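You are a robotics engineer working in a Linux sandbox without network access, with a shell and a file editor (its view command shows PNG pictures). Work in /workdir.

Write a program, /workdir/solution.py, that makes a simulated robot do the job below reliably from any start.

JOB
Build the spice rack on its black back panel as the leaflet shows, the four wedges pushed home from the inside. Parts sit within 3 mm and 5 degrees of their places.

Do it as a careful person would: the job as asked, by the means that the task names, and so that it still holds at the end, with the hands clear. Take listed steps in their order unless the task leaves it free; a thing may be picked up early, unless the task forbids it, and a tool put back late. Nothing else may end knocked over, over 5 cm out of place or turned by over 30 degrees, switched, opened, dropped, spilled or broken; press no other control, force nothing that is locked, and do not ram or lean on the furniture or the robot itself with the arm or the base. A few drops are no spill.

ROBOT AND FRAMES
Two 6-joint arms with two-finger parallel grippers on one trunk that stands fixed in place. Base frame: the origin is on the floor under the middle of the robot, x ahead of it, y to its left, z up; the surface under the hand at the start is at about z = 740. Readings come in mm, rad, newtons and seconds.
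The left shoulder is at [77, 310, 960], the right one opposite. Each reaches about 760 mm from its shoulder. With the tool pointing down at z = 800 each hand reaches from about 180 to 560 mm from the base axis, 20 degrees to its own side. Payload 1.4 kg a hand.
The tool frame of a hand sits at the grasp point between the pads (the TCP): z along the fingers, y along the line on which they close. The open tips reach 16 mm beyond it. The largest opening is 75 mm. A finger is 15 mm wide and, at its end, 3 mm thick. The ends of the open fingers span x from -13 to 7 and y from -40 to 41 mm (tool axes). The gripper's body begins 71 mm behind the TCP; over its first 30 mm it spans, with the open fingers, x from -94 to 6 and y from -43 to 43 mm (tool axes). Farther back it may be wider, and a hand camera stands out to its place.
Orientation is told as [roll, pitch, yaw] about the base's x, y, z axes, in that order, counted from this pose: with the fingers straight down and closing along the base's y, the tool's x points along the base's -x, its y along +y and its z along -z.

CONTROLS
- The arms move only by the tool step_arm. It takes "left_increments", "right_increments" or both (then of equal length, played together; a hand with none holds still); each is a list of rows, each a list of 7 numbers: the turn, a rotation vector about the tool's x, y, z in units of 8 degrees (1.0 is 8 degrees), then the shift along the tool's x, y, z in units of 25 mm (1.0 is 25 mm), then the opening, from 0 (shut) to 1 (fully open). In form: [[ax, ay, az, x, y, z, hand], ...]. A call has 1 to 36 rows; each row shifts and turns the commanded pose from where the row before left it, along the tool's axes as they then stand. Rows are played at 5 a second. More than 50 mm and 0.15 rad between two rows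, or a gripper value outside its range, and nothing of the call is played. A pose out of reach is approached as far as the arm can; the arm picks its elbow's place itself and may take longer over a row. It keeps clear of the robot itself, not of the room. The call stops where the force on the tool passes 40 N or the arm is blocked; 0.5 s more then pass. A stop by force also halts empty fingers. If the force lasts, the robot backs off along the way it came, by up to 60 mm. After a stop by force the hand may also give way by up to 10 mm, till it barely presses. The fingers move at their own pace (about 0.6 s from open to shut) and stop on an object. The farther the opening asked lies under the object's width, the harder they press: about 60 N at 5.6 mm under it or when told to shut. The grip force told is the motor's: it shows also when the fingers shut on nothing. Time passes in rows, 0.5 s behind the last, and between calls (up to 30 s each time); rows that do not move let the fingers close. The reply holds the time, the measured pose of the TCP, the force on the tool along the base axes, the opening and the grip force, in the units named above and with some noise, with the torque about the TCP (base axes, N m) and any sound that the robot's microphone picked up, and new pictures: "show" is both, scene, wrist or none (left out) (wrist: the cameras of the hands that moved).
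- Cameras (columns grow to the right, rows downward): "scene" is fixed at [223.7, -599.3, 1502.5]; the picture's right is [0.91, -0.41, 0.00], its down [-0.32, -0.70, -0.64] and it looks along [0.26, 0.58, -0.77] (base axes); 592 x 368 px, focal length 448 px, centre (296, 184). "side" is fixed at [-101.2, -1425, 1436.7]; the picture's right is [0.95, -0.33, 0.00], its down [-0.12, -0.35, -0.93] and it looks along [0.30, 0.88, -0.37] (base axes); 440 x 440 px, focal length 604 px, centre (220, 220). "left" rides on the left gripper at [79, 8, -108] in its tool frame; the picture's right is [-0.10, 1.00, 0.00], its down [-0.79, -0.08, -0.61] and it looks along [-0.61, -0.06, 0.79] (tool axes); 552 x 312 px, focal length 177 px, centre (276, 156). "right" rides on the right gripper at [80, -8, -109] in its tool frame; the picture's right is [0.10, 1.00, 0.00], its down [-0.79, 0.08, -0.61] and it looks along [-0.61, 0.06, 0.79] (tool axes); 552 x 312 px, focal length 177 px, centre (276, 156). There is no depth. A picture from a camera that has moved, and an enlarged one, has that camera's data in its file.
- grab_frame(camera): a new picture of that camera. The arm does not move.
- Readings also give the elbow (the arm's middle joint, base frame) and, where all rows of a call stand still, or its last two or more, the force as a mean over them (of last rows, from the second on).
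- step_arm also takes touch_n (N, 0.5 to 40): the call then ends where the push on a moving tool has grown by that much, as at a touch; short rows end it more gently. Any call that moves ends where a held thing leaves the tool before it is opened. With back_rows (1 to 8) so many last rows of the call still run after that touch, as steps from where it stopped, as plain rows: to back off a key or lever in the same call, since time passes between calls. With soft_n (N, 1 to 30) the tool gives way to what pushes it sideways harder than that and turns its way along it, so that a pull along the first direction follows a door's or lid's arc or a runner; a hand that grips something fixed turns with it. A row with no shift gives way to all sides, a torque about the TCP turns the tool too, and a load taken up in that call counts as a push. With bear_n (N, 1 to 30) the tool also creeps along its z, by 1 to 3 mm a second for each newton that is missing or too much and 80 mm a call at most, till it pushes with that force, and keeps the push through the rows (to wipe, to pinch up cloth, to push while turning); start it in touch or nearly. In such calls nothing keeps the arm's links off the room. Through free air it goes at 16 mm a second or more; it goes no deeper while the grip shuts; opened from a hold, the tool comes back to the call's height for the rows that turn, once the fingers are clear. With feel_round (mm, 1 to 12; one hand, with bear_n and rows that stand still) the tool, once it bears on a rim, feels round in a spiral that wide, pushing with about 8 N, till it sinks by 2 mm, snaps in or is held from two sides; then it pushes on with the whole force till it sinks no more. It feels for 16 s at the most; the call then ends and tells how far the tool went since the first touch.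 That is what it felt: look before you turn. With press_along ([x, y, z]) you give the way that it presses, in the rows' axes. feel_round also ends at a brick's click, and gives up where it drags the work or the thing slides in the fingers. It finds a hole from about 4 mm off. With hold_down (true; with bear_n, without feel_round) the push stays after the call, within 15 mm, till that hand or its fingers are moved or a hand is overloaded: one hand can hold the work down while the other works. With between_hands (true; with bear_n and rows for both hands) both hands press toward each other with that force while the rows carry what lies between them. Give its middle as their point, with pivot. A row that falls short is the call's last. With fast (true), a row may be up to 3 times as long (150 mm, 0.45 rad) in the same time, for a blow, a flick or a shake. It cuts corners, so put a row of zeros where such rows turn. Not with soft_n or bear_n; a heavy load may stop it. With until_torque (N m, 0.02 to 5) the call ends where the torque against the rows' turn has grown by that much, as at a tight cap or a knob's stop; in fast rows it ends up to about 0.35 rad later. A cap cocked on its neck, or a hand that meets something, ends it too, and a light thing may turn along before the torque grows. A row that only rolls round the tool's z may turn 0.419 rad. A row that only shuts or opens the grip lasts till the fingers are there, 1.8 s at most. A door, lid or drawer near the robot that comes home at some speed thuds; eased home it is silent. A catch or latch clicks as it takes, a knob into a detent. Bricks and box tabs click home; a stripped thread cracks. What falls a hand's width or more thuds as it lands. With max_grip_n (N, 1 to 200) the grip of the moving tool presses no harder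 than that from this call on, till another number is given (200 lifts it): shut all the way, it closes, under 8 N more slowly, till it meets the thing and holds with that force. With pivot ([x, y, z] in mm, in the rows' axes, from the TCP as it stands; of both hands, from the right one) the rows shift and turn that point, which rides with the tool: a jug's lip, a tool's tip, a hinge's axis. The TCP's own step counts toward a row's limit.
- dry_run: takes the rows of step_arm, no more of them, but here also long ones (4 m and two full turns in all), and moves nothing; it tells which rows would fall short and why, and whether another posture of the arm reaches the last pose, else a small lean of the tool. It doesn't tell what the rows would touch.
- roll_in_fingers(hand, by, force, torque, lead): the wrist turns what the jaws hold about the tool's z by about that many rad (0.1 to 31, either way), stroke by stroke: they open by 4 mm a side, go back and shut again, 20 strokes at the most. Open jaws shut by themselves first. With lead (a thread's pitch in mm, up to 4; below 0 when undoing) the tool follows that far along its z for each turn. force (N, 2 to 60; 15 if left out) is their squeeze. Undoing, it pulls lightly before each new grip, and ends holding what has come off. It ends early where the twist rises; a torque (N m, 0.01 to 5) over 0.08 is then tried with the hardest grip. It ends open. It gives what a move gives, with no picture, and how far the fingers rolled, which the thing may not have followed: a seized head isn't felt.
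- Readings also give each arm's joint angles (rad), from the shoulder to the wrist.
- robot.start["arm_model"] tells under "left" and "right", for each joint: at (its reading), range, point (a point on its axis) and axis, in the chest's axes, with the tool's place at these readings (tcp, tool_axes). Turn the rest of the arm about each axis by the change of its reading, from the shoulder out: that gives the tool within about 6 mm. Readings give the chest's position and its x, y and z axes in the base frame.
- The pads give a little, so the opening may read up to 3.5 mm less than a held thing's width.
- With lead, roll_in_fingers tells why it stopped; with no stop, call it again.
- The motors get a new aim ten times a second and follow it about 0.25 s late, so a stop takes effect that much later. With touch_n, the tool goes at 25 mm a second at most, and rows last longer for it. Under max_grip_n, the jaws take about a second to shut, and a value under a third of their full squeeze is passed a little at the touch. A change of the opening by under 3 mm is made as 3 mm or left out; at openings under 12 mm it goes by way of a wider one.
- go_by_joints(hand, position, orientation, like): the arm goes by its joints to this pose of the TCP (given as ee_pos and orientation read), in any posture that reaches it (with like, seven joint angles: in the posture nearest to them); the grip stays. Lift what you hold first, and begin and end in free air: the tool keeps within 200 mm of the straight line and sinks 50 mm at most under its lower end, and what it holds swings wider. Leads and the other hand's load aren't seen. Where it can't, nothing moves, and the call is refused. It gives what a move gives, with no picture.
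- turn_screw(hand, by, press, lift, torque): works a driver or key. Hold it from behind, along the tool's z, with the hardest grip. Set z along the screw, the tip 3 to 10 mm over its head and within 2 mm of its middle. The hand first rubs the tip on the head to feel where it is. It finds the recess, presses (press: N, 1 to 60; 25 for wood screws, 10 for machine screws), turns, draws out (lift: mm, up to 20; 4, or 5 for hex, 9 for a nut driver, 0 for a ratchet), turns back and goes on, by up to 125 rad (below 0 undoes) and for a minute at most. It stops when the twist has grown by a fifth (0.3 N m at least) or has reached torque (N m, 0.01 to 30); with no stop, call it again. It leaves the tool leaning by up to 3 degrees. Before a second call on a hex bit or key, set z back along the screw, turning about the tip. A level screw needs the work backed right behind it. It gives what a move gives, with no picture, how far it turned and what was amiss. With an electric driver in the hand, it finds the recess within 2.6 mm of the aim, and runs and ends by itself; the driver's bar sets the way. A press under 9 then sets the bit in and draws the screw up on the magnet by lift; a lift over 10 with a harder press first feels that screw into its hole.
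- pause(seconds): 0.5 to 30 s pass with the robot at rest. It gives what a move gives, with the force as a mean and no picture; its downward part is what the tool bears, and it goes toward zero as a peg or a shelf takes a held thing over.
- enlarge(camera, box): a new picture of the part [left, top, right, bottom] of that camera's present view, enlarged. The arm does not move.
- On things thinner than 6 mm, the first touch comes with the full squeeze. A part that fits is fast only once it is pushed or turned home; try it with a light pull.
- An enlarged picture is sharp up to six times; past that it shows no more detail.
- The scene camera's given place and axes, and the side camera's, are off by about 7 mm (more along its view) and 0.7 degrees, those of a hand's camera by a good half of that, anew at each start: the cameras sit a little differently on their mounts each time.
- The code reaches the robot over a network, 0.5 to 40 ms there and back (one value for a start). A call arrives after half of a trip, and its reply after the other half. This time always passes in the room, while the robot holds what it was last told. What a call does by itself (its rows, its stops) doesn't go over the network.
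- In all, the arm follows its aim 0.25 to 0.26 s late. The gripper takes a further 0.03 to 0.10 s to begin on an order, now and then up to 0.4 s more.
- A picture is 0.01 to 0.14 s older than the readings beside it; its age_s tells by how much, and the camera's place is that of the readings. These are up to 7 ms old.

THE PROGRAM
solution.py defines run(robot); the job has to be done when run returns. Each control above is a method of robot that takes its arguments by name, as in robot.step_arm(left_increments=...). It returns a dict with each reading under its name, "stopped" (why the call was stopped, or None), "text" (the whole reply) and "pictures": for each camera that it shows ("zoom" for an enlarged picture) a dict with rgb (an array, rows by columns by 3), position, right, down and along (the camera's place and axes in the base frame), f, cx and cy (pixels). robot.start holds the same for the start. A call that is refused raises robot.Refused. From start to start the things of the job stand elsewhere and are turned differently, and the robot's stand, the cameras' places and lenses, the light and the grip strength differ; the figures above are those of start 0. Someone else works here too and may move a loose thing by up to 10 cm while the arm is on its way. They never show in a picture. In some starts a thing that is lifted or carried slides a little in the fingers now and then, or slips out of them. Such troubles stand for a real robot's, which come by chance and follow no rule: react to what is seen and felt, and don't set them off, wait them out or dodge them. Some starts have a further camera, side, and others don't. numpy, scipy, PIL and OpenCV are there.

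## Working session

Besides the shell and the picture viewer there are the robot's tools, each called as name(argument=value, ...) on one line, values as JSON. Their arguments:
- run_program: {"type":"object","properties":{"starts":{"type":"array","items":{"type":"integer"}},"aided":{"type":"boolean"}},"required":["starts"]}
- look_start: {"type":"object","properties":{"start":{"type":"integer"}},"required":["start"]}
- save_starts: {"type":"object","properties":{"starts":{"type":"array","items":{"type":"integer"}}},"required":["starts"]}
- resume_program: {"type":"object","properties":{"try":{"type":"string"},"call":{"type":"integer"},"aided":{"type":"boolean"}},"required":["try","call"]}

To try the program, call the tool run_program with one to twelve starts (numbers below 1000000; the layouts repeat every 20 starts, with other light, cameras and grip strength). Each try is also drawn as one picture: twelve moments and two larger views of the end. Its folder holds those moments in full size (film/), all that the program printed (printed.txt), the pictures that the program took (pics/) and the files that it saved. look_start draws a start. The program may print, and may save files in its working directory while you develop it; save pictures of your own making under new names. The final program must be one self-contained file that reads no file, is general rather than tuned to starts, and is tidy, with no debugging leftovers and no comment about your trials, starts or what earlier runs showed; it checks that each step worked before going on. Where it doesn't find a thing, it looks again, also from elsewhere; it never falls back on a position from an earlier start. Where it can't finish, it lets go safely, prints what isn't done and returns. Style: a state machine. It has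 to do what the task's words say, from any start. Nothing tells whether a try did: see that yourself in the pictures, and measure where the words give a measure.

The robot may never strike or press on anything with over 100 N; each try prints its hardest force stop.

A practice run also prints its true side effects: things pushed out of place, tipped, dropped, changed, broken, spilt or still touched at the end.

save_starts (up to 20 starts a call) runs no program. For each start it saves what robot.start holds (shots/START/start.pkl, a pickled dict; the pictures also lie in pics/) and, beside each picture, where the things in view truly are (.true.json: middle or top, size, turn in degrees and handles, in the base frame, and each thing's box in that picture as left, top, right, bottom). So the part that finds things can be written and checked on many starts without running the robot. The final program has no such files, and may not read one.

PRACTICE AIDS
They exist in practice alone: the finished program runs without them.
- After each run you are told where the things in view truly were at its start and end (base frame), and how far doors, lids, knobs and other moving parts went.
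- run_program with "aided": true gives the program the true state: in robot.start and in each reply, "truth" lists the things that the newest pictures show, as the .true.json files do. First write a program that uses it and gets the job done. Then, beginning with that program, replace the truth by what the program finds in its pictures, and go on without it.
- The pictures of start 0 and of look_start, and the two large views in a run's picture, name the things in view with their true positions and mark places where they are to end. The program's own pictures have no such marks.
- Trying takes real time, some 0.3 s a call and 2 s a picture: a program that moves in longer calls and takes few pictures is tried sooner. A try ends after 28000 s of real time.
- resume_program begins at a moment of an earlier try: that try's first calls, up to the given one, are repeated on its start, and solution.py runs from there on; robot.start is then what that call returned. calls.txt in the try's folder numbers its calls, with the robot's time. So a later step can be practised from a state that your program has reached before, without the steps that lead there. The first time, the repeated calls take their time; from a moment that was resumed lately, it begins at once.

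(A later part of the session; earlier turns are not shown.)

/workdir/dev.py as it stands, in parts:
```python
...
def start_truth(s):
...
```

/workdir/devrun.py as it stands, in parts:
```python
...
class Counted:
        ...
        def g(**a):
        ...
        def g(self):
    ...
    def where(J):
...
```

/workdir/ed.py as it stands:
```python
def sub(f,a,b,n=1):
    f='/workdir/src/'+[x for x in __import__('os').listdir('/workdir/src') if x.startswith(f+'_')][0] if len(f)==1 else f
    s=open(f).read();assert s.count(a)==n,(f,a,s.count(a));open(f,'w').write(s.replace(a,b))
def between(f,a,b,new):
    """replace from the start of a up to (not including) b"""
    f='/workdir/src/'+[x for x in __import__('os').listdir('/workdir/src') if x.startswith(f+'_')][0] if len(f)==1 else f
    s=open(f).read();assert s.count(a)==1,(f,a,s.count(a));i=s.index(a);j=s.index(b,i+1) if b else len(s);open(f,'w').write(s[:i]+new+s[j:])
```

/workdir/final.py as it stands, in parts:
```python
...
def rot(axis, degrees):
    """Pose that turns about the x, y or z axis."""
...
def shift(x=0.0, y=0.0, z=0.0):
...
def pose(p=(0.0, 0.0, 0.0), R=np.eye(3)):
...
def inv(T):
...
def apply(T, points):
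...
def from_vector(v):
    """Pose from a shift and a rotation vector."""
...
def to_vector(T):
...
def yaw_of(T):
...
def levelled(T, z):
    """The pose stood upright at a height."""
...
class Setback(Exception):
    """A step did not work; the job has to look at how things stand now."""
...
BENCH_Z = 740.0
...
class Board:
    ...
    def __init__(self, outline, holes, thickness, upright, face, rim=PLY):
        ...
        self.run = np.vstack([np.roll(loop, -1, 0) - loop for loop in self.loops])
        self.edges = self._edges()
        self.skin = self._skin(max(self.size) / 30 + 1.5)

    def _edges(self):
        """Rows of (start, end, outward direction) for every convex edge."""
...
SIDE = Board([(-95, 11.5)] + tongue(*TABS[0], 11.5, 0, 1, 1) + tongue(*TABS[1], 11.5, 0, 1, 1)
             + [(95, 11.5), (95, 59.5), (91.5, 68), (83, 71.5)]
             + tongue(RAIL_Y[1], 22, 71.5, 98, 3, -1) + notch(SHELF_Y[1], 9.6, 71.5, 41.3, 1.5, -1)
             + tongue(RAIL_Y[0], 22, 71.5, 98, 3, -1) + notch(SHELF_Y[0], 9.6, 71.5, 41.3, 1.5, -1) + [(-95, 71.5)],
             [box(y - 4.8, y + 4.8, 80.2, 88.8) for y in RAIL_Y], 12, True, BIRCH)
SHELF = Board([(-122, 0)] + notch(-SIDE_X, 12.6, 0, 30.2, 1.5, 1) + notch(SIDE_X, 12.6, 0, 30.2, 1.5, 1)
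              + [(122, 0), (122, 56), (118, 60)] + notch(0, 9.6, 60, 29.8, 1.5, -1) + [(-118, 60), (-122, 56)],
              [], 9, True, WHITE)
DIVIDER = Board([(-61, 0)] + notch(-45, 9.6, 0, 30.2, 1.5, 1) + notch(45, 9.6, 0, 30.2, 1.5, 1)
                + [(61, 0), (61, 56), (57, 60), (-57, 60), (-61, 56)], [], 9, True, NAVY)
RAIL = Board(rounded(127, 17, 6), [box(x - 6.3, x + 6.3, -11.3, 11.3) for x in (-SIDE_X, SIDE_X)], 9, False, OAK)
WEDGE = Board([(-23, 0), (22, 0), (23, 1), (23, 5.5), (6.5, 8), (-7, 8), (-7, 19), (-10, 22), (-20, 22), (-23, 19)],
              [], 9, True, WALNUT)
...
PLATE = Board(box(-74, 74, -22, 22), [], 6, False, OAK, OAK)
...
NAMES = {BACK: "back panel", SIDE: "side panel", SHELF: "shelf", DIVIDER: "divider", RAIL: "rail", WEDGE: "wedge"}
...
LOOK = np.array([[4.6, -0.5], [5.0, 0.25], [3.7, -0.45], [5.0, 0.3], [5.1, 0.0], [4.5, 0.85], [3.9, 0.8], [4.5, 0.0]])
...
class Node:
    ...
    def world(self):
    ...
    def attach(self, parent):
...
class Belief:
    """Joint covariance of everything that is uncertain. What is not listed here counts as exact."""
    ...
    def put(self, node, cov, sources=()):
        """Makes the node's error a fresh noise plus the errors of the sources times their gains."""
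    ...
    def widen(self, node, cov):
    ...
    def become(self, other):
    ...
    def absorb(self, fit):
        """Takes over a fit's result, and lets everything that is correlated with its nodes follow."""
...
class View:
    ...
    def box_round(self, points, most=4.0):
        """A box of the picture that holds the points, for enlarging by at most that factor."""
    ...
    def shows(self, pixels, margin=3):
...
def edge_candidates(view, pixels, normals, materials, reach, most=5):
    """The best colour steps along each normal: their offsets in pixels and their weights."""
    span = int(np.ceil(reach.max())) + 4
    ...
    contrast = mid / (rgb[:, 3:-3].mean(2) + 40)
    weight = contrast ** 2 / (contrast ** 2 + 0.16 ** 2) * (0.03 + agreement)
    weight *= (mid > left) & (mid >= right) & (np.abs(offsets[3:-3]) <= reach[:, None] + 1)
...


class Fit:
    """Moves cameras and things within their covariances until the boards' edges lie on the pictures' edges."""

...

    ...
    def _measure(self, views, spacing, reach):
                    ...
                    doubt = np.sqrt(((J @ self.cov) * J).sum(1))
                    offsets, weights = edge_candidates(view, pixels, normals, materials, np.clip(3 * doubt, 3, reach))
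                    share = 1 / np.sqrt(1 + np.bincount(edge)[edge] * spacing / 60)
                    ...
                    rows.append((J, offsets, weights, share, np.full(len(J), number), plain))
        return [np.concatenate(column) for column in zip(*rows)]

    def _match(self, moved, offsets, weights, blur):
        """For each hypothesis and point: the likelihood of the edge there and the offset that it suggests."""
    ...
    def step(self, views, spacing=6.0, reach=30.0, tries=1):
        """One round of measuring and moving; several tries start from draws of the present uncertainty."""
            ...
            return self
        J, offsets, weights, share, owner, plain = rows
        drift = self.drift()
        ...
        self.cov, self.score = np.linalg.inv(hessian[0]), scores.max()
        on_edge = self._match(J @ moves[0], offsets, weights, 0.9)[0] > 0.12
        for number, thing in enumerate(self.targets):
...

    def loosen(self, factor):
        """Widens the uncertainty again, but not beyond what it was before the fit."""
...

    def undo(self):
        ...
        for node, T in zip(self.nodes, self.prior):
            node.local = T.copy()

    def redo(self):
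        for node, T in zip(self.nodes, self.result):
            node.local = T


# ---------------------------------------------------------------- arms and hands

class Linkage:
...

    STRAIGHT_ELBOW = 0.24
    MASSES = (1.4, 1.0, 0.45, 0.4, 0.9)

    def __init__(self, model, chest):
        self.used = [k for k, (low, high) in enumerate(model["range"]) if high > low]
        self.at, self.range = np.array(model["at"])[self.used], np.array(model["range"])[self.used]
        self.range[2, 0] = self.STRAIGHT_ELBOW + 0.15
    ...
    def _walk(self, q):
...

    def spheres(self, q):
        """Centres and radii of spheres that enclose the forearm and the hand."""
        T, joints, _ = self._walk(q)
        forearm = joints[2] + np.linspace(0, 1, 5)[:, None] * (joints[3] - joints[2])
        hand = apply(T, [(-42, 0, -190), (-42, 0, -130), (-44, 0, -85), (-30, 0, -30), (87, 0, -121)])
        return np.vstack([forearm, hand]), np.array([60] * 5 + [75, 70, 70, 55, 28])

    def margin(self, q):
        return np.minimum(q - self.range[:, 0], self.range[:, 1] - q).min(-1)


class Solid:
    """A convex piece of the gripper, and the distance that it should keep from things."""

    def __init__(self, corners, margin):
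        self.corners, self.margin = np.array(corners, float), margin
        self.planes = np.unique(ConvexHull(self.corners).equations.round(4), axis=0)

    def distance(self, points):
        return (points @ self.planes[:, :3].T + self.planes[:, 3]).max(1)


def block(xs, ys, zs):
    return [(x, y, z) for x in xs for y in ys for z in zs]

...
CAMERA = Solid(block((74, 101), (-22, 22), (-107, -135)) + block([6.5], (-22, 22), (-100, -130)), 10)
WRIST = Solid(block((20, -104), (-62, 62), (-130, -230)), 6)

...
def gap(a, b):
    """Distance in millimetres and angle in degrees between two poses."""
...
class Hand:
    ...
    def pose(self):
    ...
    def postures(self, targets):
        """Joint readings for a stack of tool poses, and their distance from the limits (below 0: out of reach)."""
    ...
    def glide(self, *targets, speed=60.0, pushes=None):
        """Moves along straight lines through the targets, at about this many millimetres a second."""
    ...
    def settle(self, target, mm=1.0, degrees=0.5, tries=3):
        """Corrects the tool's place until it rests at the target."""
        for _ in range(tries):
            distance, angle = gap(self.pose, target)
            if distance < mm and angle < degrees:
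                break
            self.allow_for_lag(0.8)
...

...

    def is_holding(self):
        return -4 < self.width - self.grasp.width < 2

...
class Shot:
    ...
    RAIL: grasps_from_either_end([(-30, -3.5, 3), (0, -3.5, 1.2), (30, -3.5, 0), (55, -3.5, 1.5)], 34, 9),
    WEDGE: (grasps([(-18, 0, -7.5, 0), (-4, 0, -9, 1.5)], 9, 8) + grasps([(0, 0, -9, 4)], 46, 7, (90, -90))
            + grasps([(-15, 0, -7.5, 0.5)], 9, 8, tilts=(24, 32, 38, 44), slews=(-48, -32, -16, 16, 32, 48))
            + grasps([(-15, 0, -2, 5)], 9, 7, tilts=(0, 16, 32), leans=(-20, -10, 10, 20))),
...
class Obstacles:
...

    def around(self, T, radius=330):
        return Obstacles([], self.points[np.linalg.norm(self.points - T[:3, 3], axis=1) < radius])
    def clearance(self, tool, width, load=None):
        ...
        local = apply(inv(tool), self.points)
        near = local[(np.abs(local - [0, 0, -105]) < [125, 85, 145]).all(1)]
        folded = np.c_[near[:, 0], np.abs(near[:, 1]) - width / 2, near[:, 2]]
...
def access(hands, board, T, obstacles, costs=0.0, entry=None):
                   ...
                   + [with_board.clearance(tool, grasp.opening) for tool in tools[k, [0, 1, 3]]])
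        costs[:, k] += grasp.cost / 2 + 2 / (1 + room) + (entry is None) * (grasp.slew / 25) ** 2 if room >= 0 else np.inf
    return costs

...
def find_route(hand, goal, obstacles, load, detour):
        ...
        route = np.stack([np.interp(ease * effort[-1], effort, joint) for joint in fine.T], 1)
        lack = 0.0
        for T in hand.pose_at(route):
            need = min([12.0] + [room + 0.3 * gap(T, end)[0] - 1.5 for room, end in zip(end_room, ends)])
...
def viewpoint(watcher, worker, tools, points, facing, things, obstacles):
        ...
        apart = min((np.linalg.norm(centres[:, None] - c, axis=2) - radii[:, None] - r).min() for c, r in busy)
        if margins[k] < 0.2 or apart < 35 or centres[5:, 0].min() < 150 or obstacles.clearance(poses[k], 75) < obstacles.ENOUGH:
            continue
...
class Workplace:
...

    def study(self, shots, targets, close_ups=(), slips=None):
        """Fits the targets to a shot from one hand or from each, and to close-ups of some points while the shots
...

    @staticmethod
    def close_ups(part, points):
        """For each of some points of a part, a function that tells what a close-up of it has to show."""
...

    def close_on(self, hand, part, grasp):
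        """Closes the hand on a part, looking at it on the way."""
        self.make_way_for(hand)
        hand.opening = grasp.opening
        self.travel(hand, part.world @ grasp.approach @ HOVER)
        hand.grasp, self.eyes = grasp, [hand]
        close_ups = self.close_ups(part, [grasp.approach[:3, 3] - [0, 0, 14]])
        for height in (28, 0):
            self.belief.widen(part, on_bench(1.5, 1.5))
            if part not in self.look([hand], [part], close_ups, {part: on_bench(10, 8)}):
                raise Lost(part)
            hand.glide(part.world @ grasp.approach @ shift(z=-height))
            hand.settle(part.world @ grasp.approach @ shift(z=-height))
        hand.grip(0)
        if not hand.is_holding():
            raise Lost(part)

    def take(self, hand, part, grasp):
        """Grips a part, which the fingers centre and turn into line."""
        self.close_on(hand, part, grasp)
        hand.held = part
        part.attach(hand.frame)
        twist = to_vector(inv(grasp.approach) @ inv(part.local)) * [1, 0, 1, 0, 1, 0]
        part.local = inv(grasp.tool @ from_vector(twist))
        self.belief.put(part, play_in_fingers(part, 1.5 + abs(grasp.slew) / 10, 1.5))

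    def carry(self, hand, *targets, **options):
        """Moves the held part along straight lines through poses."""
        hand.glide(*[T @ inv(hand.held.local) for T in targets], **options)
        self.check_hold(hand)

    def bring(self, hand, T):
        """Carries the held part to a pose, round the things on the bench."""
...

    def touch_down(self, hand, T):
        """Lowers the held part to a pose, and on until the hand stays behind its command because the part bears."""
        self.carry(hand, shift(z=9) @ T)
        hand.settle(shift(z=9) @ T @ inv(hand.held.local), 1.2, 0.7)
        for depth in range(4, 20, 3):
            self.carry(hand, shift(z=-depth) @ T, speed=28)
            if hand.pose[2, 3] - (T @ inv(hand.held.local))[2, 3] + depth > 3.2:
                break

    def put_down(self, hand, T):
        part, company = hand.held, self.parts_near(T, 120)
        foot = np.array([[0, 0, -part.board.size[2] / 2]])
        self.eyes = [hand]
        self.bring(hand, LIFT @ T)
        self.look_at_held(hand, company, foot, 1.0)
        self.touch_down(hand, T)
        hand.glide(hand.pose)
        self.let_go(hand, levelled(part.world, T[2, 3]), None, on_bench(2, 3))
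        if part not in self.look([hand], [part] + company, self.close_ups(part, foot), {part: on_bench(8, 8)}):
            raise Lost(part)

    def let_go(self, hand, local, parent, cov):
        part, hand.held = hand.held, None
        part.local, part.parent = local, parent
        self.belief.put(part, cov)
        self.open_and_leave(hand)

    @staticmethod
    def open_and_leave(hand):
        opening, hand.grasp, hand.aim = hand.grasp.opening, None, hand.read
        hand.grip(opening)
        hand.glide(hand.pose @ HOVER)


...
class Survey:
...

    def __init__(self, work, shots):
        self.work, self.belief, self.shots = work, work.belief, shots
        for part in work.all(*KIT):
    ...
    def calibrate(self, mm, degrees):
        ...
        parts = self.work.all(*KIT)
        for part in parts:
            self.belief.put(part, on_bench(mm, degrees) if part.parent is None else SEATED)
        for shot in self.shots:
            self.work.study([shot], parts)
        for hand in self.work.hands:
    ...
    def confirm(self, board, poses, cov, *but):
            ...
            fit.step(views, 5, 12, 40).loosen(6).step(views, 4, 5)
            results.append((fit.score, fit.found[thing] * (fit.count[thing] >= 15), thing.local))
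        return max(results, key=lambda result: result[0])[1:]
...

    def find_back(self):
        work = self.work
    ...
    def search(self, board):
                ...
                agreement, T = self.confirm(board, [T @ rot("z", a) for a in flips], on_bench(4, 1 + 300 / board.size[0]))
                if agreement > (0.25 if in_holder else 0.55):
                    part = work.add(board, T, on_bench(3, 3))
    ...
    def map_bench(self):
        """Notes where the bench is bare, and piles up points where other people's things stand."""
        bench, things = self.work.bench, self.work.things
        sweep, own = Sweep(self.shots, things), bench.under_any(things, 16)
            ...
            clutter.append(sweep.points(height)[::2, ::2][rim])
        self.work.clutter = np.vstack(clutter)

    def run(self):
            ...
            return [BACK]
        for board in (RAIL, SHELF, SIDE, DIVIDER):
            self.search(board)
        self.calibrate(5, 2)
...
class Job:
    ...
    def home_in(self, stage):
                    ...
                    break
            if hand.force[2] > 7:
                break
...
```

```bash
cd /workdir; export OMP_NUM_THREADS=1 OPENBLAS_NUM_THREADS=1; cat > t13.py <<'E'
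from t7 import *
J,W=setup(8,-35,413,-91)
def show(x,y,yaw,wedges=True):
    W.back.local=shift(x,y,746)@rot('z',yaw);out=[]
    for sl,pl,c in J.plan.placing_costs(J.plan.open_slots(),W.back.world,Obstacles([W.back]+J.plan.mounted())):
        h,k=np.unravel_index(c.argmin(),c.shape);g=GRASPS[WEDGE][k];T=W.back.world@pl
        m=W.hands[h].postures([T@g.tool])
        out.append('(%3.0f %4.0f) %s %.1f n%d t%.0f m%.2f j%d'%(*T[:2,3],'LR'[h],c.min(),np.isfinite(c).sum(),-np.degrees(np.arcsin(g.tool[2,0])),m[1][0],np.minimum(m[0][0]-W.hands[h].linkage.range[:,0],W.hands[h].linkage.range[:,1]-m[0][0]).argmin()))
    print((x,y,yaw),' | '.join(out))
for a in [(413,-35,-91),(413,-35,-94),(413,-35,-86),(386,-83,-90),(386,-83,-94),(386,-83,-86),(422,-34,-91),(428,0,-90),(428,0,90),(413,-35,90),(386,-83,90),(400,50,-90)]: show(*a)
for s in range(20):
    J,W=setup(s);T=start_truth(s);b=[t for t in T if t['name']=='spice rack back'][0]
    P=W.all(PLATE);print(s,np.round(b['centre'][:2]),round(b['yaw']),'plates x',np.round([p.world[0,3] for p in P]),'y',np.round(sorted(p.world[1,3] for p in P)),'wedges',[(int(p.world[0,3]),int(p.world[1,3]),int(yaw_of(p.world))) for p in W.all(WEDGE)])
E
python3 t13.py
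```

```text
(413, -35, -91) (379 -135) R 0.9 n9 t8 m0.72 j3 | (469 -137) R 1.1 n7 t8 m0.51 j3 | (383   67) L 0.9 n8 t8 m0.64 j3 | (473   65) L 2.4 n1 t16 m0.52 j3
(413, -35, -94) (374 -134) R 0.9 n9 t8 m0.73 j3 | (464 -140) R 1.0 n7 t8 m0.54 j3 | (388   68) L 0.9 n8 t8 m0.63 j3 | (478   62) L 2.5 n1 t16 m0.48 j3
(413, -35, -86) (388 -138) R 0.9 n9 t8 m0.70 j3 | (478 -132) R 1.1 n7 t8 m0.48 j3 | (374   64) L 0.9 n7 t8 m0.66 j3 | (464   70) L 1.7 n2 t8 m0.43 j3
(386, -83, -90) (354 -184) R 0.8 n9 t8 m0.78 j3 | (444 -184) R 0.9 n9 t8 m0.62 j3 | (354   18) L 0.9 n7 t8 m0.63 j3 | (444   18) L 2.4 n1 t16 m0.55 j3
(386, -83, -94) (347 -182) R 0.8 n9 t8 m0.80 j3 | (437 -188) R 0.9 n9 t8 m0.64 j3 | (361   20) L 0.9 n7 t8 m0.61 j3 | (451   14) L 2.6 n1 t16 m0.50 j3
(386, -83, -86) (361 -186) R 0.9 n9 t8 m0.77 j3 | (451 -180) R 1.0 n9 t8 m0.59 j3 | (347   16) L 0.9 n7 t8 m0.64 j3 | (437   22) L 2.4 n1 t16 m0.60 j3
(422, -34, -91) (388 -134) R 0.9 n9 t8 m0.70 j3 | (478 -136) R 1.1 n7 t8 m0.48 j3 | (392   68) L 0.9 n7 t8 m0.63 j3 | (482   66) L 2.5 n1 t16 m0.49 j3
(428, 0, -90) (396 -101) R 0.9 n8 t8 m0.66 j3 | (486 -101) R 1.6 n2 t8 m0.40 j3 | (396  101) L 0.9 n8 t8 m0.66 j3 | (486  101) L 1.6 n2 t8 m0.40 j3
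(428, 0, 90) (460  101) L 1.1 n7 t8 m0.50 j3 | (370  101) L 0.9 n8 t8 m0.71 j3 | (460 -101) R 1.1 n7 t8 m0.50 j3 | (370 -101) R 0.9 n8 t8 m0.71 j3
(413, -35, 90) (445   66) L 1.1 n2 t8 m0.49 j3 | (355   66) L 0.9 n8 t8 m0.70 j3 | (445 -136) R 1.0 n8 t8 m0.58 j3 | (355 -136) R 0.9 n9 t8 m0.76 j3
(386, -83, 90) (418   18) L 1.4 n2 t8 m0.47 j3 | (328   18) L 0.9 n7 t8 m0.68 j3 | (418 -184) R 0.9 n9 t8 m0.67 j3 | (328 -184) R 0.8 n9 t8 m0.81 j3
(400, 50, -90) (368  -51) R 0.9 n7 t8 m0.65 j3 | (458  -51) R 2.4 n2 t16 m0.56 j3 | (368  151) L 0.9 n9 t8 m0.75 j3 | (458  151) L 1.0 n8 t8 m0.56 j3
0 [499. -40.] -95 plates x [500. 500. 500. 500. 500.] y [-270. -215.  155.  210.  265.] wedges [(645, 256, 160), (620, 310, -15), (488, -335, -18), (647, -79, 66)]
1 [518. -74.] -112 plates x [500. 500. 500. 500. 500.] y [-320. -265.  105.  160.  215.] wedges [(373, 225, -143), (695, 181, -15), (438, -394, -154), (341, -378, -169)]
2 [530. -10.] 93 plates x [500. 500. 500. 500. 500.] y [-270. -215.  155.  210.  265.] wedges [(384, 324, 114), (667, 199, -18), (303, -388, -104), (385, -374, 50)]
3 [462. -14.] -91 plates x [450. 450. 450. 450. 450.] y [-270. -215.  155.  210.  265.] wedges [(289, 347, 77), (591, 291, -119), (581, -181, -6), (452, -393, -31)]
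4 [526. -18.] -86 plates x [500. 500. 500. 500. 500.] y [-270. -215.  155.  210.  265.] wedges [(659, 339, 7), (530, 345, -92), (391, 4, -92), (639, -181, 172)]
5 [491. -22.] 96 plates x [500. 500. 500. 500. 500.] y [-270. -215.  155.  210.  265.] wedges [(708, 268, 7), (681, 360, 63), (635, -60, 114), (512, -328, -145)]
6 [454. -25.] -99 plates x [450. 450. 450. 450. 450.] y [-270. -215.  155.  210.  265.] wedges [(567, 324, 72), (477, 328, -9), (293, -71, 73), (564, -381, 108)]
7 [528. -33.] -101 plates x [500. 500. 500. 500. 500.] y [-270. -215.  155.  210.  265.] wedges [(367, 252, -81), (539, 368, -155), (475, -367, 4), (511, -424, -64)]
8 [519. -20.] -87 plates x [500. 500. 500. 500. 500.] y [-270. -215.  155.  210.  265.] wedges [(297, 280, -127), (657, 348, 94), (502, -362, -10), (482, -427, 142)]
9 [524. -26.] -91 plates x [500. 500. 500. 500. 500.] y [-270. -215.  155.  210.  265.] wedges [(408, 336, -141), (675, 216, -42), (616, -366, 86), (440, -343, 156)]
10 [382. -19.] -89 plates x [400. 400. 400. 400. 400.] y [-270. -215.  155.  210.  265.] wedges [(501, 310, -164), (210, 279, 101), (317, -353, 88), (519, -359, -128)]
11 [539. -89.] -88 plates x [500. 500. 500. 500. 500.] y [-320. -265.  105.  160.  215.] wedges [(337, 268, 64), (443, 277, 46), (461, -393, 119), (581, -406, 99)]
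12 [505. -33.] -80 plates x [500. 500. 500. 500. 500.] y [-270. -215.  155.  210.  265.] wedges [(471, 355, -161), (597, 260, -40), (396, -394, -58), (518, -390, 108)]
13 [542. -24.] -93 plates x [500. 500. 500. 500. 500.] y [-270. -215.  155.  210.  265.] wedges [(505, 336, 36), (671, 273, -49), (437, -329, -19), (382, -117, 147)]
14 [479. -37.] -94 plates x [450. 450. 450. 450. 450.] y [-270. -215.  155.  210.  265.] wedges [(641, 319, 134), (322, 354, 131), (270, -120, 42), (344, -322, -31)]
15 [510. -17.] -105 plates x [500. 500. 500. 500. 500.] y [-270. -215.  155.  210.  265.] wedges [(354, 236, -6), (360, 186, -155), (298, -239, 70), (584, -418, -37)]
16 [543. -26.] -93 plates x [500. 500. 500. 500. 500.] y [-270. -215.  155.  210.  265.] wedges [(380, 252, -40), (333, 287, -86), (495, -410, 57), (452, -333, -70)]
17 [489. -35.] -88 plates x [450. 450. 450. 450. 450.] y [-270. -215.  155.  210.  265.] wedges [(302, 356, 114), (428, 334, 162), (477, -420, 70), (385, -416, -109)]
18 [509. -72.] -91 plates x [500. 500. 500. 500. 500.] y [-320. -265.  105.  160.  215.] wedges [(678, 206, -8), (475, 281, -76), (419, -420, -159), (426, -235, 166)]
19 [486. -11.] -91 plates x [500. 500. 500. 500. 500.] y [-270. -215.  155.  210.  265.] wedges [(345, 278, -7), (406, 323, -71), (472, -373, 100), (522, -355, -28)]
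```

```bash
cd /workdir; export OMP_NUM_THREADS=1 OPENBLAS_NUM_THREADS=1; cat > t13.py <<'E'
from t7 import *
J,W=setup(8,-35,413,-91)
sl=J.plan.open_slots()[3];T=W.back.world@sl.places[0];h=W.hands[0];O=Obstacles([W.back]+J.plan.mounted());OB=O.plus(WEDGE,T);E=T@FITTINGS[WEDGE].entry
for g in GRASPS[WEDGE]:
    if g.tool[0,0]<.5 or g.slew or np.abs(g.tool-g.approach).max()>0: continue
    tools=[T@g.tool,T@g.tool@HOVER,E@g.tool,T@g.tool@shift(z=-25)];q,m=h.postures(tools)
    print('u%.0f t%.0f'%((g.tool@[1,0,16,1])[0],-np.degrees(np.arcsin(g.tool[2,0]))),'m',m[:3],'q',q[0],q[1],'room',np.round([O.clearance(tools[0],9),O.clearance(tools[2],9)]+[OB.clearance(tools[k],g.opening) for k in(0,1,3)],1))
E
python3 t13.py
```

```text
u-18 t-20 m [-1. -1. -1.] q [ 0.73  2.77  0.3   3.37  1.84 -0.88] [ 0.75  2.85  0.3   3.59  1.85 -0.92] room [ 3.2 15.   1.9 15.   7.3]
u-18 t-10 m [-1. -1. -1.] q [ 0.68  2.2   0.3   2.79  1.71 -0.92] [ 0.7   2.73  0.3   3.49  1.71 -0.92] room [ 2.8 15.   1.8 15.   6.5]
u-18 t0 m [ 0.2 -1.  -1. ] q [ 0.63  1.1   0.71  1.33  1.56 -0.96] [ 0.63  1.25  0.29  1.72  1.56 -0.96] room [ 2.  15.   2.  15.   6.5]
u-18 t8 m [0.38 0.18 0.05] q [ 0.58  0.96  0.95  1.16  1.45 -1.  ] [ 0.57  0.93  0.78  1.35  1.45 -1.01] room [ 2.1 15.   1.9 15.   6.5]
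u-18 t16 m [0.52 0.35 0.35] q [ 0.54  0.86  1.12  1.01  1.32 -1.03] [ 0.51  0.8   1.02  1.18  1.32 -1.06] room [ 0.1 15.   1.  15.   6.5]
u-18 t24 m [0.65 0.49 0.53] q [ 0.49  0.79  1.26  0.88  1.19 -1.06] [ 0.45  0.71  1.19  1.05  1.18 -1.11] room [-1.7 15.  -0.  15.   6.5]
u-18 t32 m [0.77 0.6  0.68] q [ 0.44  0.74  1.38  0.77  1.06 -1.08] [ 0.38  0.65  1.33  0.93  1.04 -1.15] room [-3.1 15.  -0.  15.   6.5]
u-18 t38 m [0.86 0.68 0.79] q [ 0.4   0.71  1.46  0.68  0.95 -1.09] [ 0.33  0.63  1.42  0.86  0.94 -1.18] room [-3.1 15.  -0.  15.   4.7]
u-18 t44 m [0.82 0.75 0.84] q [ 0.37  0.69  1.53  0.59  0.85 -1.1 ] [ 0.28  0.61  1.49  0.78  0.83 -1.21] room [-3.1 15.  -0.  15.   3. ]
u-4 t-20 m [-1. -1. -1.] q [ 0.71  2.69  0.3   3.3   1.85 -0.89] [ 0.73  2.83  0.3   3.57  1.85 -0.91] room [-2.9 15.  -0.  15.   6.5]
u-4 t-10 m [-1. -1. -1.] q [ 0.65  1.35  0.29  1.64  1.71 -0.93] [ 0.68  2.65  0.3   3.42  1.72 -0.93] room [-3.1 15.  -0.  15.   6.5]
u-4 t0 m [ 0.26  0.01 -1.  ] q [ 0.6   1.04  0.83  1.27  1.56 -0.98] [ 0.6   1.07  0.54  1.52  1.56 -0.98] room [-3.2 15.  -0.  15.   6.5]
u-4 t8 m [0.42 0.23 0.19] q [ 0.56  0.92  1.02  1.12  1.44 -1.02] [ 0.55  0.89  0.87  1.31  1.44 -1.04] room [-3.  15.  -0.  15.   6.5]
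u-4 t16 m [0.55 0.38 0.39] q [ 0.51  0.83  1.18  0.99  1.32 -1.06] [ 0.48  0.77  1.08  1.16  1.31 -1.09] room [-2.8 15.  -0.  15.   7.6]
u-4 t24 m [0.66 0.5  0.55] q [ 0.46  0.77  1.31  0.87  1.19 -1.09] [ 0.42  0.69  1.23  1.04  1.18 -1.14] room [-3.2 15.  -0.  15.   7.8]
u-4 t32 m [0.77 0.6  0.69] q [ 0.41  0.72  1.42  0.76  1.05 -1.11] [ 0.35  0.64  1.36  0.94  1.04 -1.18] room [-3.2 15.   0.  15.   8.1]
u-4 t38 m [0.85 0.67 0.79] q [ 0.37  0.7   1.49  0.69  0.95 -1.13] [ 0.3   0.62  1.44  0.87  0.93 -1.22] room [-3.1 15.  -0.  15.   8.5]
u-4 t44 m [0.81 0.73 0.83] q [ 0.34  0.68  1.55  0.61  0.84 -1.14] [ 0.25  0.61  1.51  0.81  0.82 -1.25] room [-3.  15.   0.  15.   8.3]
```

```bash
cd /workdir; cat t10.py; ls runs/032_start*/L/*.pkl | wc -l; for s in 63 66; do echo "=== $s"; tail -n 42 runs/032_start$s/log.txt | cut -c1-420 | head -34; done
```

```text
import pickle,numpy as np,re
res=pickle.load(open('v/cls0.pkl','rb'))+pickle.load(open('v/cls1.pkl','rb'))
rows=[]
for f,n,held,c in res:
    s,k=map(int,re.search(r'start(\d+)/L/(\d+)',f).groups())
    p=c[:,2]>0;x=c[:,3]>0
    m=lambda v:v.mean() if len(v) else np.nan
    rows.append((n,s,k,int(held),m(c[p,0]>.12),m(c[p,1]>.2),m(c[p&x,0]>.12),m(c[p&x,1]>.2),m(c[x,1]>.2),(p&x).sum(),p.sum()))
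for n in('rail','wedge','side','shelf','divider','back'):
    R=sorted([r for r in rows if r[0]==n],key=lambda r:np.nan_to_num(r[7],nan=-1));print(n,len(R))
    for r in R[:{'rail':34,'wedge':26}.get(n,4)]: print('  %d L%d h%d all %.2f %.2f  cross %.2f %.2f %.2f n %d/%d'%r[1:])
364
=== 63
 set_aside c1042 L150(0.77 back 3.6/0.3) L151(0.77) put_down c1048 L152(0.77) td(8.5 16N) TEXT c1058 stopped in row 3 (left hand): the force on the tool passed its limit at 45 N (the readings are from after the stop); the commanded pose is now the measured one
Setback: the left arm was stopped: stopped in row 3 (left hand): the force on the tool passed its limit at 45 N (the readings are from after the stop); the commanded pose is now the measured one

 recover c1058
 set_aside c1058 put_down c1058 L153(0.79) td(5.6 9N) TEXT c1067 stopped in row 3 (left hand): the force on the tool passed its limit at 44 N (the readings are from after the stop); the commanded pose is now the measured one
Setback: the left arm was stopped: stopped in row 3 (left hand): the force on the tool passed its limit at 44 N (the readings are from after the stop); the commanded pose is now the measured one

 recover c1067
 set_aside c1067 put_down c1067 L154(0.78) td(5.7 11N) TEXT c1076 stopped in row 3 (left hand): the force on the tool passed its limit at 45 N (the readings are from after the stop); the commanded pose is now the measured one
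Setback: the left arm was stopped: stopped in row 3 (left hand): the force on the tool passed its limit at 45 N (the readings are from after the stop); the commanded pose is now the measured one

 recover c1076
 set_aside c1076 put_down c1076 L155(0.78) td(5.8 12N) TEXT c1086 stopped in row 3 (left hand): the force on the tool passed its limit at 43 N (the readings are from after the stop); the commanded pose is now the measured one
Setback: the left arm was stopped: stopped in row 3 (left hand): the force on the tool passed its limit at 43 N (the readings are from after the stop); the commanded pose is now the measured one

 recover c1086
 set_aside c1086 put_down c1086 L156(0.78) td(5.8 10N) TEXT c1096 stopped in row 3 (left hand): the force on the tool passed its limit at 44 N (the readings are from after the stop); the commanded pose is now the measured one
Setback: the left arm was stopped: stopped in row 3 (left hand): the force on the tool passed its limit at 44 N (the readings are from after the stop); the commanded pose is now the measured one

 recover c1096
 set_aside c1096 put_down c1096 L157(0.78) td(6.2 7N) TEXT c1106 stopped in row 3 (left hand): the force on the tool passed its limit at 43 N (the readings are from after the stop); the commanded pose is now the measured one
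Setback: the left arm was stopped: stopped in row 3 (left hand): the force on the tool passed its limit at 43 N (the readings are from after the stop); the commanded pose is now the measured one

 recover c1106
 set_aside c1106 put_down c1106 L158(0.78) td(6.2 10N) TEXT c1116 stopped in row 3 (left hand): the force on the tool passed its limit at 43 N (the readings are from after the stop); the commanded pose is now the measured one
Setback: the left arm was stopped: stopped in row 3 (left hand): the force on the tool passed its limit at 43 N (the readings are from after the stop); the commanded pose is now the measured one

 recover c1116
 set_aside c1116 put_down c1116 L159(0.81) td(6.7 11N) TEXT c1126 stopped in row 3 (left hand): the force on the tool passed its limit at 45 N (the readings are from after the stop); the commanded pose is now the measured one
Setback: the left arm was stopped: stopped in row 3 (left hand): the force on the tool passed its limit at 45 N (the readings are from after the stop); the commanded pose is now the measured one

 recover c1126
 set_aside c1126 put_down c1126 L160(0.78) td(6.7 9N) TEXT c1136 stopped in row 3 (left hand): the force on the tool passed its limit at 42 N (the readings are from after the stop); the commanded pose is now the measured one
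Setback: the left arm was stopped: stopped in row 3 (left hand): the force on the tool passed its limit at 42 N (the readings are from after the stop); the commanded pose is now the measured one
=== 66
 TEXT c965 right hand : row 17 (row 17: the arm would meet the robot's body; short by 27.0 mm and 0.07 rad)
Setback: the right arm cannot get to where it is needed

 recover c965
 set_aside c965 put_down c965 TEXT c966 right hand : row 1 (row 1: the arm would meet the robot's body; short by 16.0 mm and 0.035 rad)
 TEXT c967 right hand : row 7 (row 7: the arm would meet the robot's body; short by 31.0 mm and 0.087 rad)
 TEXT c968 right hand : row 17 (row 17: the arm would meet the robot's body; short by 26.0 mm and 0.07 rad)
Setback: the right arm cannot get to where it is needed

 recover c968
 set_aside c968 put_down c968 TEXT c969 right hand : row 1 (row 1: the arm would meet the robot's body; short by 14.0 mm and 0.035 rad)
 TEXT c970 right hand : row 7 (row 7: the arm would meet the robot's body; short by 31.0 mm and 0.087 rad)
 TEXT c971 right hand : row 17 (row 17: the arm would meet the robot's body; short by 29.0 mm and 0.07 rad)
Setback: the right arm cannot get to where it is needed

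 recover c971
 set_aside c971 put_down c971 TEXT c972 right hand : row 1 (row 1: the arm would meet the robot's body; short by 14.0 mm and 0.035 rad)
 TEXT c973 right hand : row 7 (row 7: the arm would meet the robot's body; short by 29.0 mm and 0.07 rad)
 TEXT c974 right hand : row 17 (row 17: the arm would meet the robot's body; short by 30.0 mm and 0.07 rad)
Setback: the right arm cannot get to where it is needed

 recover c974
 set_aside c974 put_down c974 TEXT c975 right hand : row 1 (row 1: the arm would meet the robot's body; short by 14.0 mm and 0.035 rad)
 TEXT c976 right hand : row 7 (row 7: the arm would meet the robot's body; short by 28.0 mm and 0.07 rad)
 TEXT c977 right hand : row 17 (row 17: the arm would meet the robot's body; short by 30.0 mm and 0.07 rad)
Setback: the right arm cannot get to where it is needed

 recover c977
 set_aside c977 put_down c977 TEXT c978 right hand : row 1 (row 1: the arm would meet the robot's body; short by 13.0 mm and 0.035 rad)
 TEXT c979 right hand : row 7 (row 7: the arm would meet the robot's body; short by 30.0 mm and 0.07 rad)
 TEXT c980 right hand : row 17 (row 17: the arm would meet the robot's body; short by 26.0 mm and 0.07 rad)
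Setback: the right arm cannot get to where it is needed

 recover c980
```

```bash
cd /workdir; export OMP_NUM_THREADS=1 OPENBLAS_NUM_THREADS=1; cat > e1.py <<'E'
from ed import *
# presence test
sub('a',"""        self.edges = self._edges()
""","""        self.edges = self._edges()
        runs = self.edges[:, 1] - self.edges[:, 0]
        self.crosswise = np.abs(runs[:, 0]) < 0.7 * np.linalg.norm(runs, axis=1)
""")
sub('b','''    """The best colour steps along each normal: their offsets in pixels and their weights."""''',
'''    """The best colour steps along each normal: their offsets in pixels, their weights, and how sharp they are."""''')
between('b',"    weight = contrast ** 2 /","class Fit:","""    sharp = contrast ** 2 / (contrast ** 2 + 0.16 ** 2) * view.shows(line[:, 3:-3], 2)
    sharp *= (mid > left) & (mid >= right) & (np.abs(offsets[3:-3]) <= reach[:, None] + 1)
    weight = sharp * (0.03 + agreement)
    place = np.where(sharp > 0, offsets[3:-3] + 0.5 * (left - right) / np.minimum(left - 2 * mid + right, -1e-6), 0.0)
    best = np.argsort(-weight, axis=1)[:, :most]
    return [np.take_along_axis(column, best, 1) for column in (place, weight, sharp)]


""")
between('b',"                    offsets, weights = edge_candidates","        return [np.concatenate(column)","""                    steps = edge_candidates(view, pixels, normals, materials, np.clip(3 * doubt, 3, reach))
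                    share = 1 / np.sqrt(1 + np.bincount(edge)[edge] * spacing / 60)
                    plain = (np.abs(np.diff(LOOK[materials], axis=1)) > 0.45).any((1, 2))
                    crosswise = thing.board.crosswise[edge] if thing.board else np.zeros_like(plain)
                    rows.append((J, *steps, share, np.where(plain, number, -1), crosswise))
""")
sub('b',"J, offsets, weights, share, owner, plain = rows","J, offsets, weights, sharp, share, owner, crosswise = rows")
between('b',"        on_edge = self._match(","    def loosen","""        on_edge = self._match(J @ moves[0], offsets, weights + 0.12 * sharp, 0.9)[0] > 0.12
        for number, thing in enumerate(self.targets):
            self._judge(thing, on_edge[owner == number], crosswise[owner == number])
        return self

    def _judge(self, thing, on_edge, crosswise):
        \"\"\"Notes the share of a thing's plain edges that were found. Only its crosswise ones tell a shift along it.\"\"\"
        self.count[thing], self.found[thing] = len(on_edge), on_edge.sum() / max(len(on_edge), 1)
        if crosswise.sum() >= 12:
            self.found[thing] = min(self.found[thing], on_edge[crosswise].mean() + 0.1)

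""")
# body model
between('c',"    def spheres(self, q):","class Solid:",'''    def spheres(self, q):
        """Centres and radii of spheres that fill the hand and the forearm."""
        T, joints, _ = self._walk(q)
        forearm = joints[2] + np.linspace(0, 1, 5)[:, None] * (joints[3] - joints[2])
        return np.vstack([apply(T, self.HAND[:, :3]), forearm]), np.r_[self.HAND[:, 3], [45] * 5]

    def body_clearance(self, q):
        """Distance of the hand from the robot's platform, from the arms' feet on it and from its own upper arm."""
        T, joints, _ = self._walk(q)
        p = self.HAND[:, :3] @ T[..., :3, :3].swapaxes(-1, -2) + T[..., None, :3, 3]
        x, y, z = np.moveaxis(p, -1, 0)
        platform = np.hypot((x - self.PLATFORM[0]).clip(0), (z - self.PLATFORM[1]).clip(0))
        shoulder, upper_arm = joints[..., 1:2, :], joints[..., 2:3, :] - joints[..., 1:2, :]
        foot = np.sqrt((x - self.points[1, 0]) ** 2 + (abs(y) - abs(self.points[1, 1])) ** 2 + (z - 990).clip(0) ** 2)
        along = (((p - shoulder) * upper_arm).sum(-1) / (upper_arm ** 2).sum(-1)).clip(0, 1)
        limbs = np.minimum(foot, np.linalg.norm(p - shoulder - along[..., None] * upper_arm, axis=-1)) - 44
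        return (np.minimum(platform, limbs) - self.HAND[:, 3]).min(-1)

    def margin(self, q):
        """How far a posture is from the joints' limits, in radians, and from the robot's body, in 150 mm."""
        return np.minimum(np.minimum(q - self.range[:, 0], self.range[:, 1] - q).min(-1), (self.body_clearance(q) - 5) / 150)


''')
sub('c',"""    MASSES = (1.4, 1.0, 0.45, 0.4, 0.9)
""","""    MASSES = (1.4, 1.0, 0.45, 0.4, 0.9)
    PLATFORM = (174.0, 858.0)
    HAND = np.array([(87, 0, -121, 20), (45, 0, -121, 15), (-10, 0, -10, 25), (-42, 0, -130, 45), (-42, 0, -190, 55)]
                    + [(x, y, -80, 25) for x in (-15, -75) for y in (-25, 25)], float)
""")
sub('c',"WRIST = Solid(block((20, -104), (-62, 62), (-130, -230)), 6)","WRIST = Solid(block((20, -104), (-62, 62), (-130, -280)), 6)")
sub('c',"""        \"\"\"Corrects the tool's place until it rests at the target.\"\"\"
        for _ in range(tries):
            distance, angle = gap(self.pose, target)
            if distance < mm and angle < degrees:
""","""        \"\"\"Corrects the tool's place until it rests at the target, or on something.\"\"\"
        for _ in range(tries):
            distance, angle = gap(self.pose, target)
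            if distance < mm and angle < degrees or self.is_bearing():
""")
sub('c',"""    def is_holding(self):""","""    def is_bearing(self):
        return self.force[2] > 7

    def is_holding(self):""")
sub('g',"if hand.force[2] > 7:","if hand.is_bearing():")
sub('d',"def around(self, T, radius=330):","def around(self, T, radius=400):")
sub('d',"near = local[(np.abs(local - [0, 0, -105]) < [125, 85, 145]).all(1)]","near = local[(np.abs(local - [0, 0, -130]) < [125, 85, 170]).all(1)]")
sub('d',"""        costs[:, k] += grasp.cost / 2 + 2 / (1 + room) + (entry is None) * (grasp.slew / 25) ** 2 if room >= 0 else np.inf
""","""        squeeze = 2 / (1 + room) if room >= 0 else 2 - 8 * room if room > -1 else np.inf
        costs[:, k] += grasp.cost / 2 + squeeze + (entry is None) * (grasp.slew / 25) ** 2
""")
sub('d',"""WEDGE: (grasps([(-18, 0, -7.5, 0), (-4, 0, -9, 1.5)], 9, 8) + grasps([(0, 0, -9, 4)], 46, 7, (90, -90))
""","""WEDGE: (grasps([(-18, 0, -7.5, 0), (-4, 0, -9, 1.5)], 9, 8) + grasps([(-18, 0, -7.5, 0)], 9, 8, [180], (4, 12))
            + grasps([(0, 0, -9, 9)], 46, 7, (90, -90))
""")
sub('d',"""        lack = 0.0
""","""        lack = max(0.0, min(15, *hand.linkage.body_clearance(route[[0, -1]])) - hand.linkage.body_clearance(route).min())
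""")
sub('d',"if margins[k] < 0.2 or apart < 35 or centres[5:, 0].min() < 150 or obstacles","if margins[k] < 0.2 or apart < 70 or obstacles")
# rivals
between('e',"    def study(self","    @staticmethod\n    def close_ups",'''    def study(self, shots, targets, close_ups=(), slips=None, turns=(0,)):
        """Fits the targets to a shot from one hand or from each, and to close-ups of some points while the shots
        are new. The slips give, for some targets, how far they may have gone if they no longer fit where they were,
        and the turns, which ways round they may then stand.
        Returns, for each target that it saw, the share of its edges that it found."""
        wide, near, targets = [shot.view() for shot in shots], [], list(targets)

        def fitted(belief):
            fit = Fit(belief, targets, self.things, wide)
            fit.step(wide, 8, 35, 150).loosen(8).step(wide, 6, 10)
            if close_ups:
                near[:] = near or [shot.close_up(view.box_round(points())) for shot, view in zip(shots, wide) for points in close_ups]
                fit.loosen(8).step(wide + near, 8, 28, 40)
            return fit.loosen(4).step(wide + near, 8, 10).loosen(2).step(wide + near, 8, 5).undo()

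        def rival(turn):
            bold, places = Belief().become(self.belief), {thing: thing.local for thing in slips}
            for thing, cov in slips.items():
                thing.local = thing.local @ rot("z", turn)
                bold.widen(thing, cov)
            fit = fitted(bold)
            for thing, T in places.items():
                thing.local = T
            return fit.score - self.CLEARLY_BETTER, fit, bold

        while targets:
            fit, belief = fitted(self.belief), self.belief
            if slips and (any(turns) or min(fit.found[t] for t in slips) < self.PLAIN):
                _, fit, belief = max([(fit.score, fit, belief)] + [rival(turn) for turn in turns], key=lambda r: r[0])
            missing = [t for t in targets if fit.count[t] >= 8 and fit.found[t] < self.SEEN]
            if not missing:
                self.belief.become(belief).absorb(fit.redo())
                return {t: fit.found[t] for t in targets if fit.count[t] >= 8}
            targets.remove(min(missing, key=fit.found.get))
            slips = {t: cov for t, cov in (slips or {}).items() if t in targets}
        return {}

    def look(self, hands, targets, close_ups=(), slips=None, turns=(0,)):
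        shots = [hand.shoot(*[other for other in hands if other is not hand]) for hand in hands]
        seen = self.study(shots, targets, close_ups, slips, turns)
        for hand in hands:
            hand.keep_correction()
        return seen

''')
sub('b',"""            node.local = T.copy()

    def redo(self):
        for node, T in zip(self.nodes, self.result):
            node.local = T
""","""            node.local = T.copy()
        return self

    def redo(self):
        for node, T in zip(self.nodes, self.result):
            node.local = T
        return self
""")
between('e',"    def close_on(self","    def carry(self",'''    def close_on(self, hand, part, grasp):
        """Closes the hand on a part, looking at it on the way. From afar, a wedge's two ends look much alike."""
        self.make_way_for(hand)
        hand.opening, planned = grasp.opening, part.world
        self.travel(hand, planned @ grasp.approach @ HOVER)
        hand.grasp, self.eyes = grasp, [hand]
        close_ups = self.close_ups(part, [grasp.approach[:3, 3] - [0, 0, 14]])
        for height, turns in ((28, (0, 180) if part.board is WEDGE and not part.parent else (0,)), (0, (0,))):
            self.belief.widen(part, on_bench(1.5, 1.5))
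            if part not in self.look([hand], [part], close_ups, {part: on_bench(10, 8)}, turns):
                raise Lost(part)
            if np.any(np.array(gap(planned, part.world)) > (25, 20)):
                raise Setback(f"a {NAMES[part.board]} lies otherwise than was thought")
            hand.glide(part.world @ grasp.approach @ shift(z=-height))
            hand.settle(part.world @ grasp.approach @ shift(z=-height))
        hand.grip(0)
        if not hand.is_holding():
            raise Lost(part)

    def take(self, hand, part, grasp):
        """Grips a part, which the fingers centre and turn into line, and looks at it there before it is lifted."""
        self.close_on(hand, part, grasp)
        hand.held = part
        part.attach(hand.frame)
        twist = to_vector(inv(grasp.approach) @ inv(part.local)) * [1, 0, 1, 0, 1, 0]
        part.local = inv(grasp.tool @ from_vector(twist))
        self.belief.put(part, play_in_fingers(part, 1.5 + abs(grasp.slew) / 10, 1.5))
        if part not in self.look_at_held(hand, [], [], 0):
            hand.held = None
            raise Lost(part)

''')
between('e',"    def touch_down(self","    def let_go(self",'''    def touch_down(self, hand, T):
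        """Lowers the held part to a pose, and on until the hand stays behind its command because the part bears."""
        tool = T @ inv(hand.held.local)
        self.carry(hand, shift(z=9) @ T)
        hand.settle(shift(z=9) @ tool, 1.2, 0.7)
        if hand.is_bearing():
            return
        for depth in range(4, 20, 3):
            self.carry(hand, shift(z=-depth) @ T, speed=28)
            if hand.pose[2, 3] - tool[2, 3] + depth > 3.2:
                break

    def put_down(self, hand, T):
        part, company = hand.held, self.parts_near(T, 120)
        foot = np.array([[0, 0, -part.board.size[2] / 2]])
        self.eyes = [hand]
        self.bring(hand, LIFT @ T)
        if part not in self.look_at_held(hand, company, foot, 1.0):
            self.leave_below(hand)
            raise Lost(part)
        self.touch_down(hand, T)
        hand.glide(hand.pose)
        self.let_go(hand, levelled(part.world, T[2, 3]), None, on_bench(2, 3))
        if part not in self.look([hand], [part] + company, self.close_ups(part, foot), {part: on_bench(8, 8)}):
            raise Lost(part)

    def leave_below(self, hand):
        """Sets the held part on whatever is below it."""
        hand.lower_until_touch()
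        hand.held = None
        self.open_and_leave(hand)

''')
# survey
between('f',"        for part in parts:\n            self.belief.put(part, on_bench(mm, degrees) if","        for shot in self.shots:","""        for part in parts:
            if part.parent is None:
                self.belief.put(part, on_bench(mm, degrees))
""")
sub('f',"""returns the best agreement and pose.\"\"\"""","""returns the best agreement and pose.
        The agreement is not a number where too little of the board is in view.\"\"\"""")
sub('f',"fit.found[thing] * (fit.count[thing] >= 15), thing.local))","fit.found[thing] if fit.count[thing] >= 15 else np.nan, thing.local))")
sub('f',"""    def find_back(self):""","""    def forget_strays(self):
        \"\"\"Drops the loose parts that no longer show where they were.\"\"\"
        for part in self.work.all(*KIT):
            if part.parent is None and part is not self.work.back:
                if self.confirm(part.board, [part.world], on_bench(3, 3), part)[0] < self.FAIR[part.board] - 0.1:
                    self.work.remove(part)

    def find_back(self):""")
sub('f',"""    def __init__(self, work, shots):
        self.work, self.belief, self.shots""","""    FAIR = {SIDE: 0.3, SHELF: 0.3, DIVIDER: 0.3, RAIL: 0.55, WEDGE: 0.55}

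    def __init__(self, work, shots):
        self.work, self.belief, self.shots""")
sub('f',"if agreement > (0.25 if in_holder else 0.55):","if agreement > self.FAIR[board]:")
sub('f',"""        for board in (RAIL, SHELF, SIDE, DIVIDER):
            self.search""","""        self.forget_strays()
        for board in (RAIL, SHELF, SIDE, DIVIDER):
            self.search""")
sub('f',"""        \"\"\"Notes where the bench is bare, and piles up points where other people's things stand.\"\"\"""",
"""        \"\"\"Notes where the bench is bare, and piles up points where other people's things stand.
        The space high over the back of the bench, which the cameras do not see, counts as taken.\"\"\"""")
sub('f',"""        self.work.clutter = np.vstack(clutter)""","""        rear = max((plate.world[0, 3] for plate in self.work.all(PLATE)), default=500) + 180
        self.work.clutter = np.vstack(clutter + block([rear], range(-600, 601, 30), BENCH_Z + np.arange(220, 400, 30)))""")
E
python3 e1.py; cat sv.py | head -40; cat t8.py | head -40
```

```text
"""offline survey data"""
from devrun import *
def pic(f):
    j=json.load(open(f.replace('.png','.json')));j['rgb']=np.array(Image.open(f).convert('RGB'));return j
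class Replay:
    def __init__(r,s):
        r.d=glob.glob(f'/workdir/runs/022_start{s}')[0];r.S=pickle.load(open(r.d+'/S.pkl','rb'));r.start=r.S['start'];r.q=sorted(glob.glob(r.d+'/pics/00[1-4]*.png'))
    def grab_frame(r,camera): return {'pictures':{camera:pic(r.q.pop(0))}}
    def enlarge(r,camera,box): return {'pictures':{'zoom':pic(r.q.pop(0))}}
def data(s):
    R=Replay(s);W=Workplace(R);ok=[W.find_mount(h) for h in W.hands];shots=[]
    for n,q,P in R.S['shots']:
        h=W.hands[n=='right'];h.q=q;h.read=camT(P[0])@inv(h.told_mount);shots.append(Shot(h,P[0]))
    return W,shots[:6]+shots[7:13] if len(shots)==14 else shots,ok
def plan_view(W):
    b=W.bench;im=np.zeros(b.SHAPE+(3,),'u1');im[b.bare]=(40,70,110)
    c=W.clutter;ij=np.rint((c[:,:2]-b.CORNER)/b.PITCH).astype(int)
    for (i,j),z in zip(ij,c[:,2]): im[i,j]=(255,min(255,(z-740)*1.3),0)
    im=cv2.resize(im,None,fx=2,fy=2,interpolation=0)
    for t in W.things:
        P=apply(t.world,t.board.corners() if t.board is not LEAFLET else block((-210,210),(-10,),(-148,-147)))[:,:2]
        cv2.polylines(im,[cv2.convexHull(np.rint((P-b.CORNER)[:,::-1]/2).astype('i4'))],True,(255,255,255))
    return im[::-1,::-1]
if __name__=='__main__':
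  ims=[]
  for s in map(int,sys.argv[1:]):
    W,shots,ok=data(s);t=time.time();S=Survey(W,shots);S.run();print('==',s,'%.0fs'%(time.time()-t),compare(W,s),len(W.clutter));ims.append(plan_view(W))
    ims.append(draw(M,shots[4].fixed_view(),W.things)[::-1,::-1]);ims.append(draw(M,shots[9].fixed_view(),W.things)[::-1,::-1])
  grid(ims,3)
from t7 import *
s=18
J=Job(R(s));W=J.work;seed_truth(W,s,0,0);seed_fixtures(W,s);W.back=W.all(BACK)[0];P=J.plan
site=P.building_site()
for t in W.things: print(name(t),fmt(t.world))
for part in P.loose(WEDGE):
    neighbours = [t for t in W.standing(part, W.back) if t.board in FIXTURES + (part.board,)]
    later = Obstacles(neighbours + P.rack_before(part.board, site), W.clutter)
    print(fmt(part.world),P.taking_costs(part,later).min(1),P.taking_costs(part,W.obstacles(part)).min(1))
```

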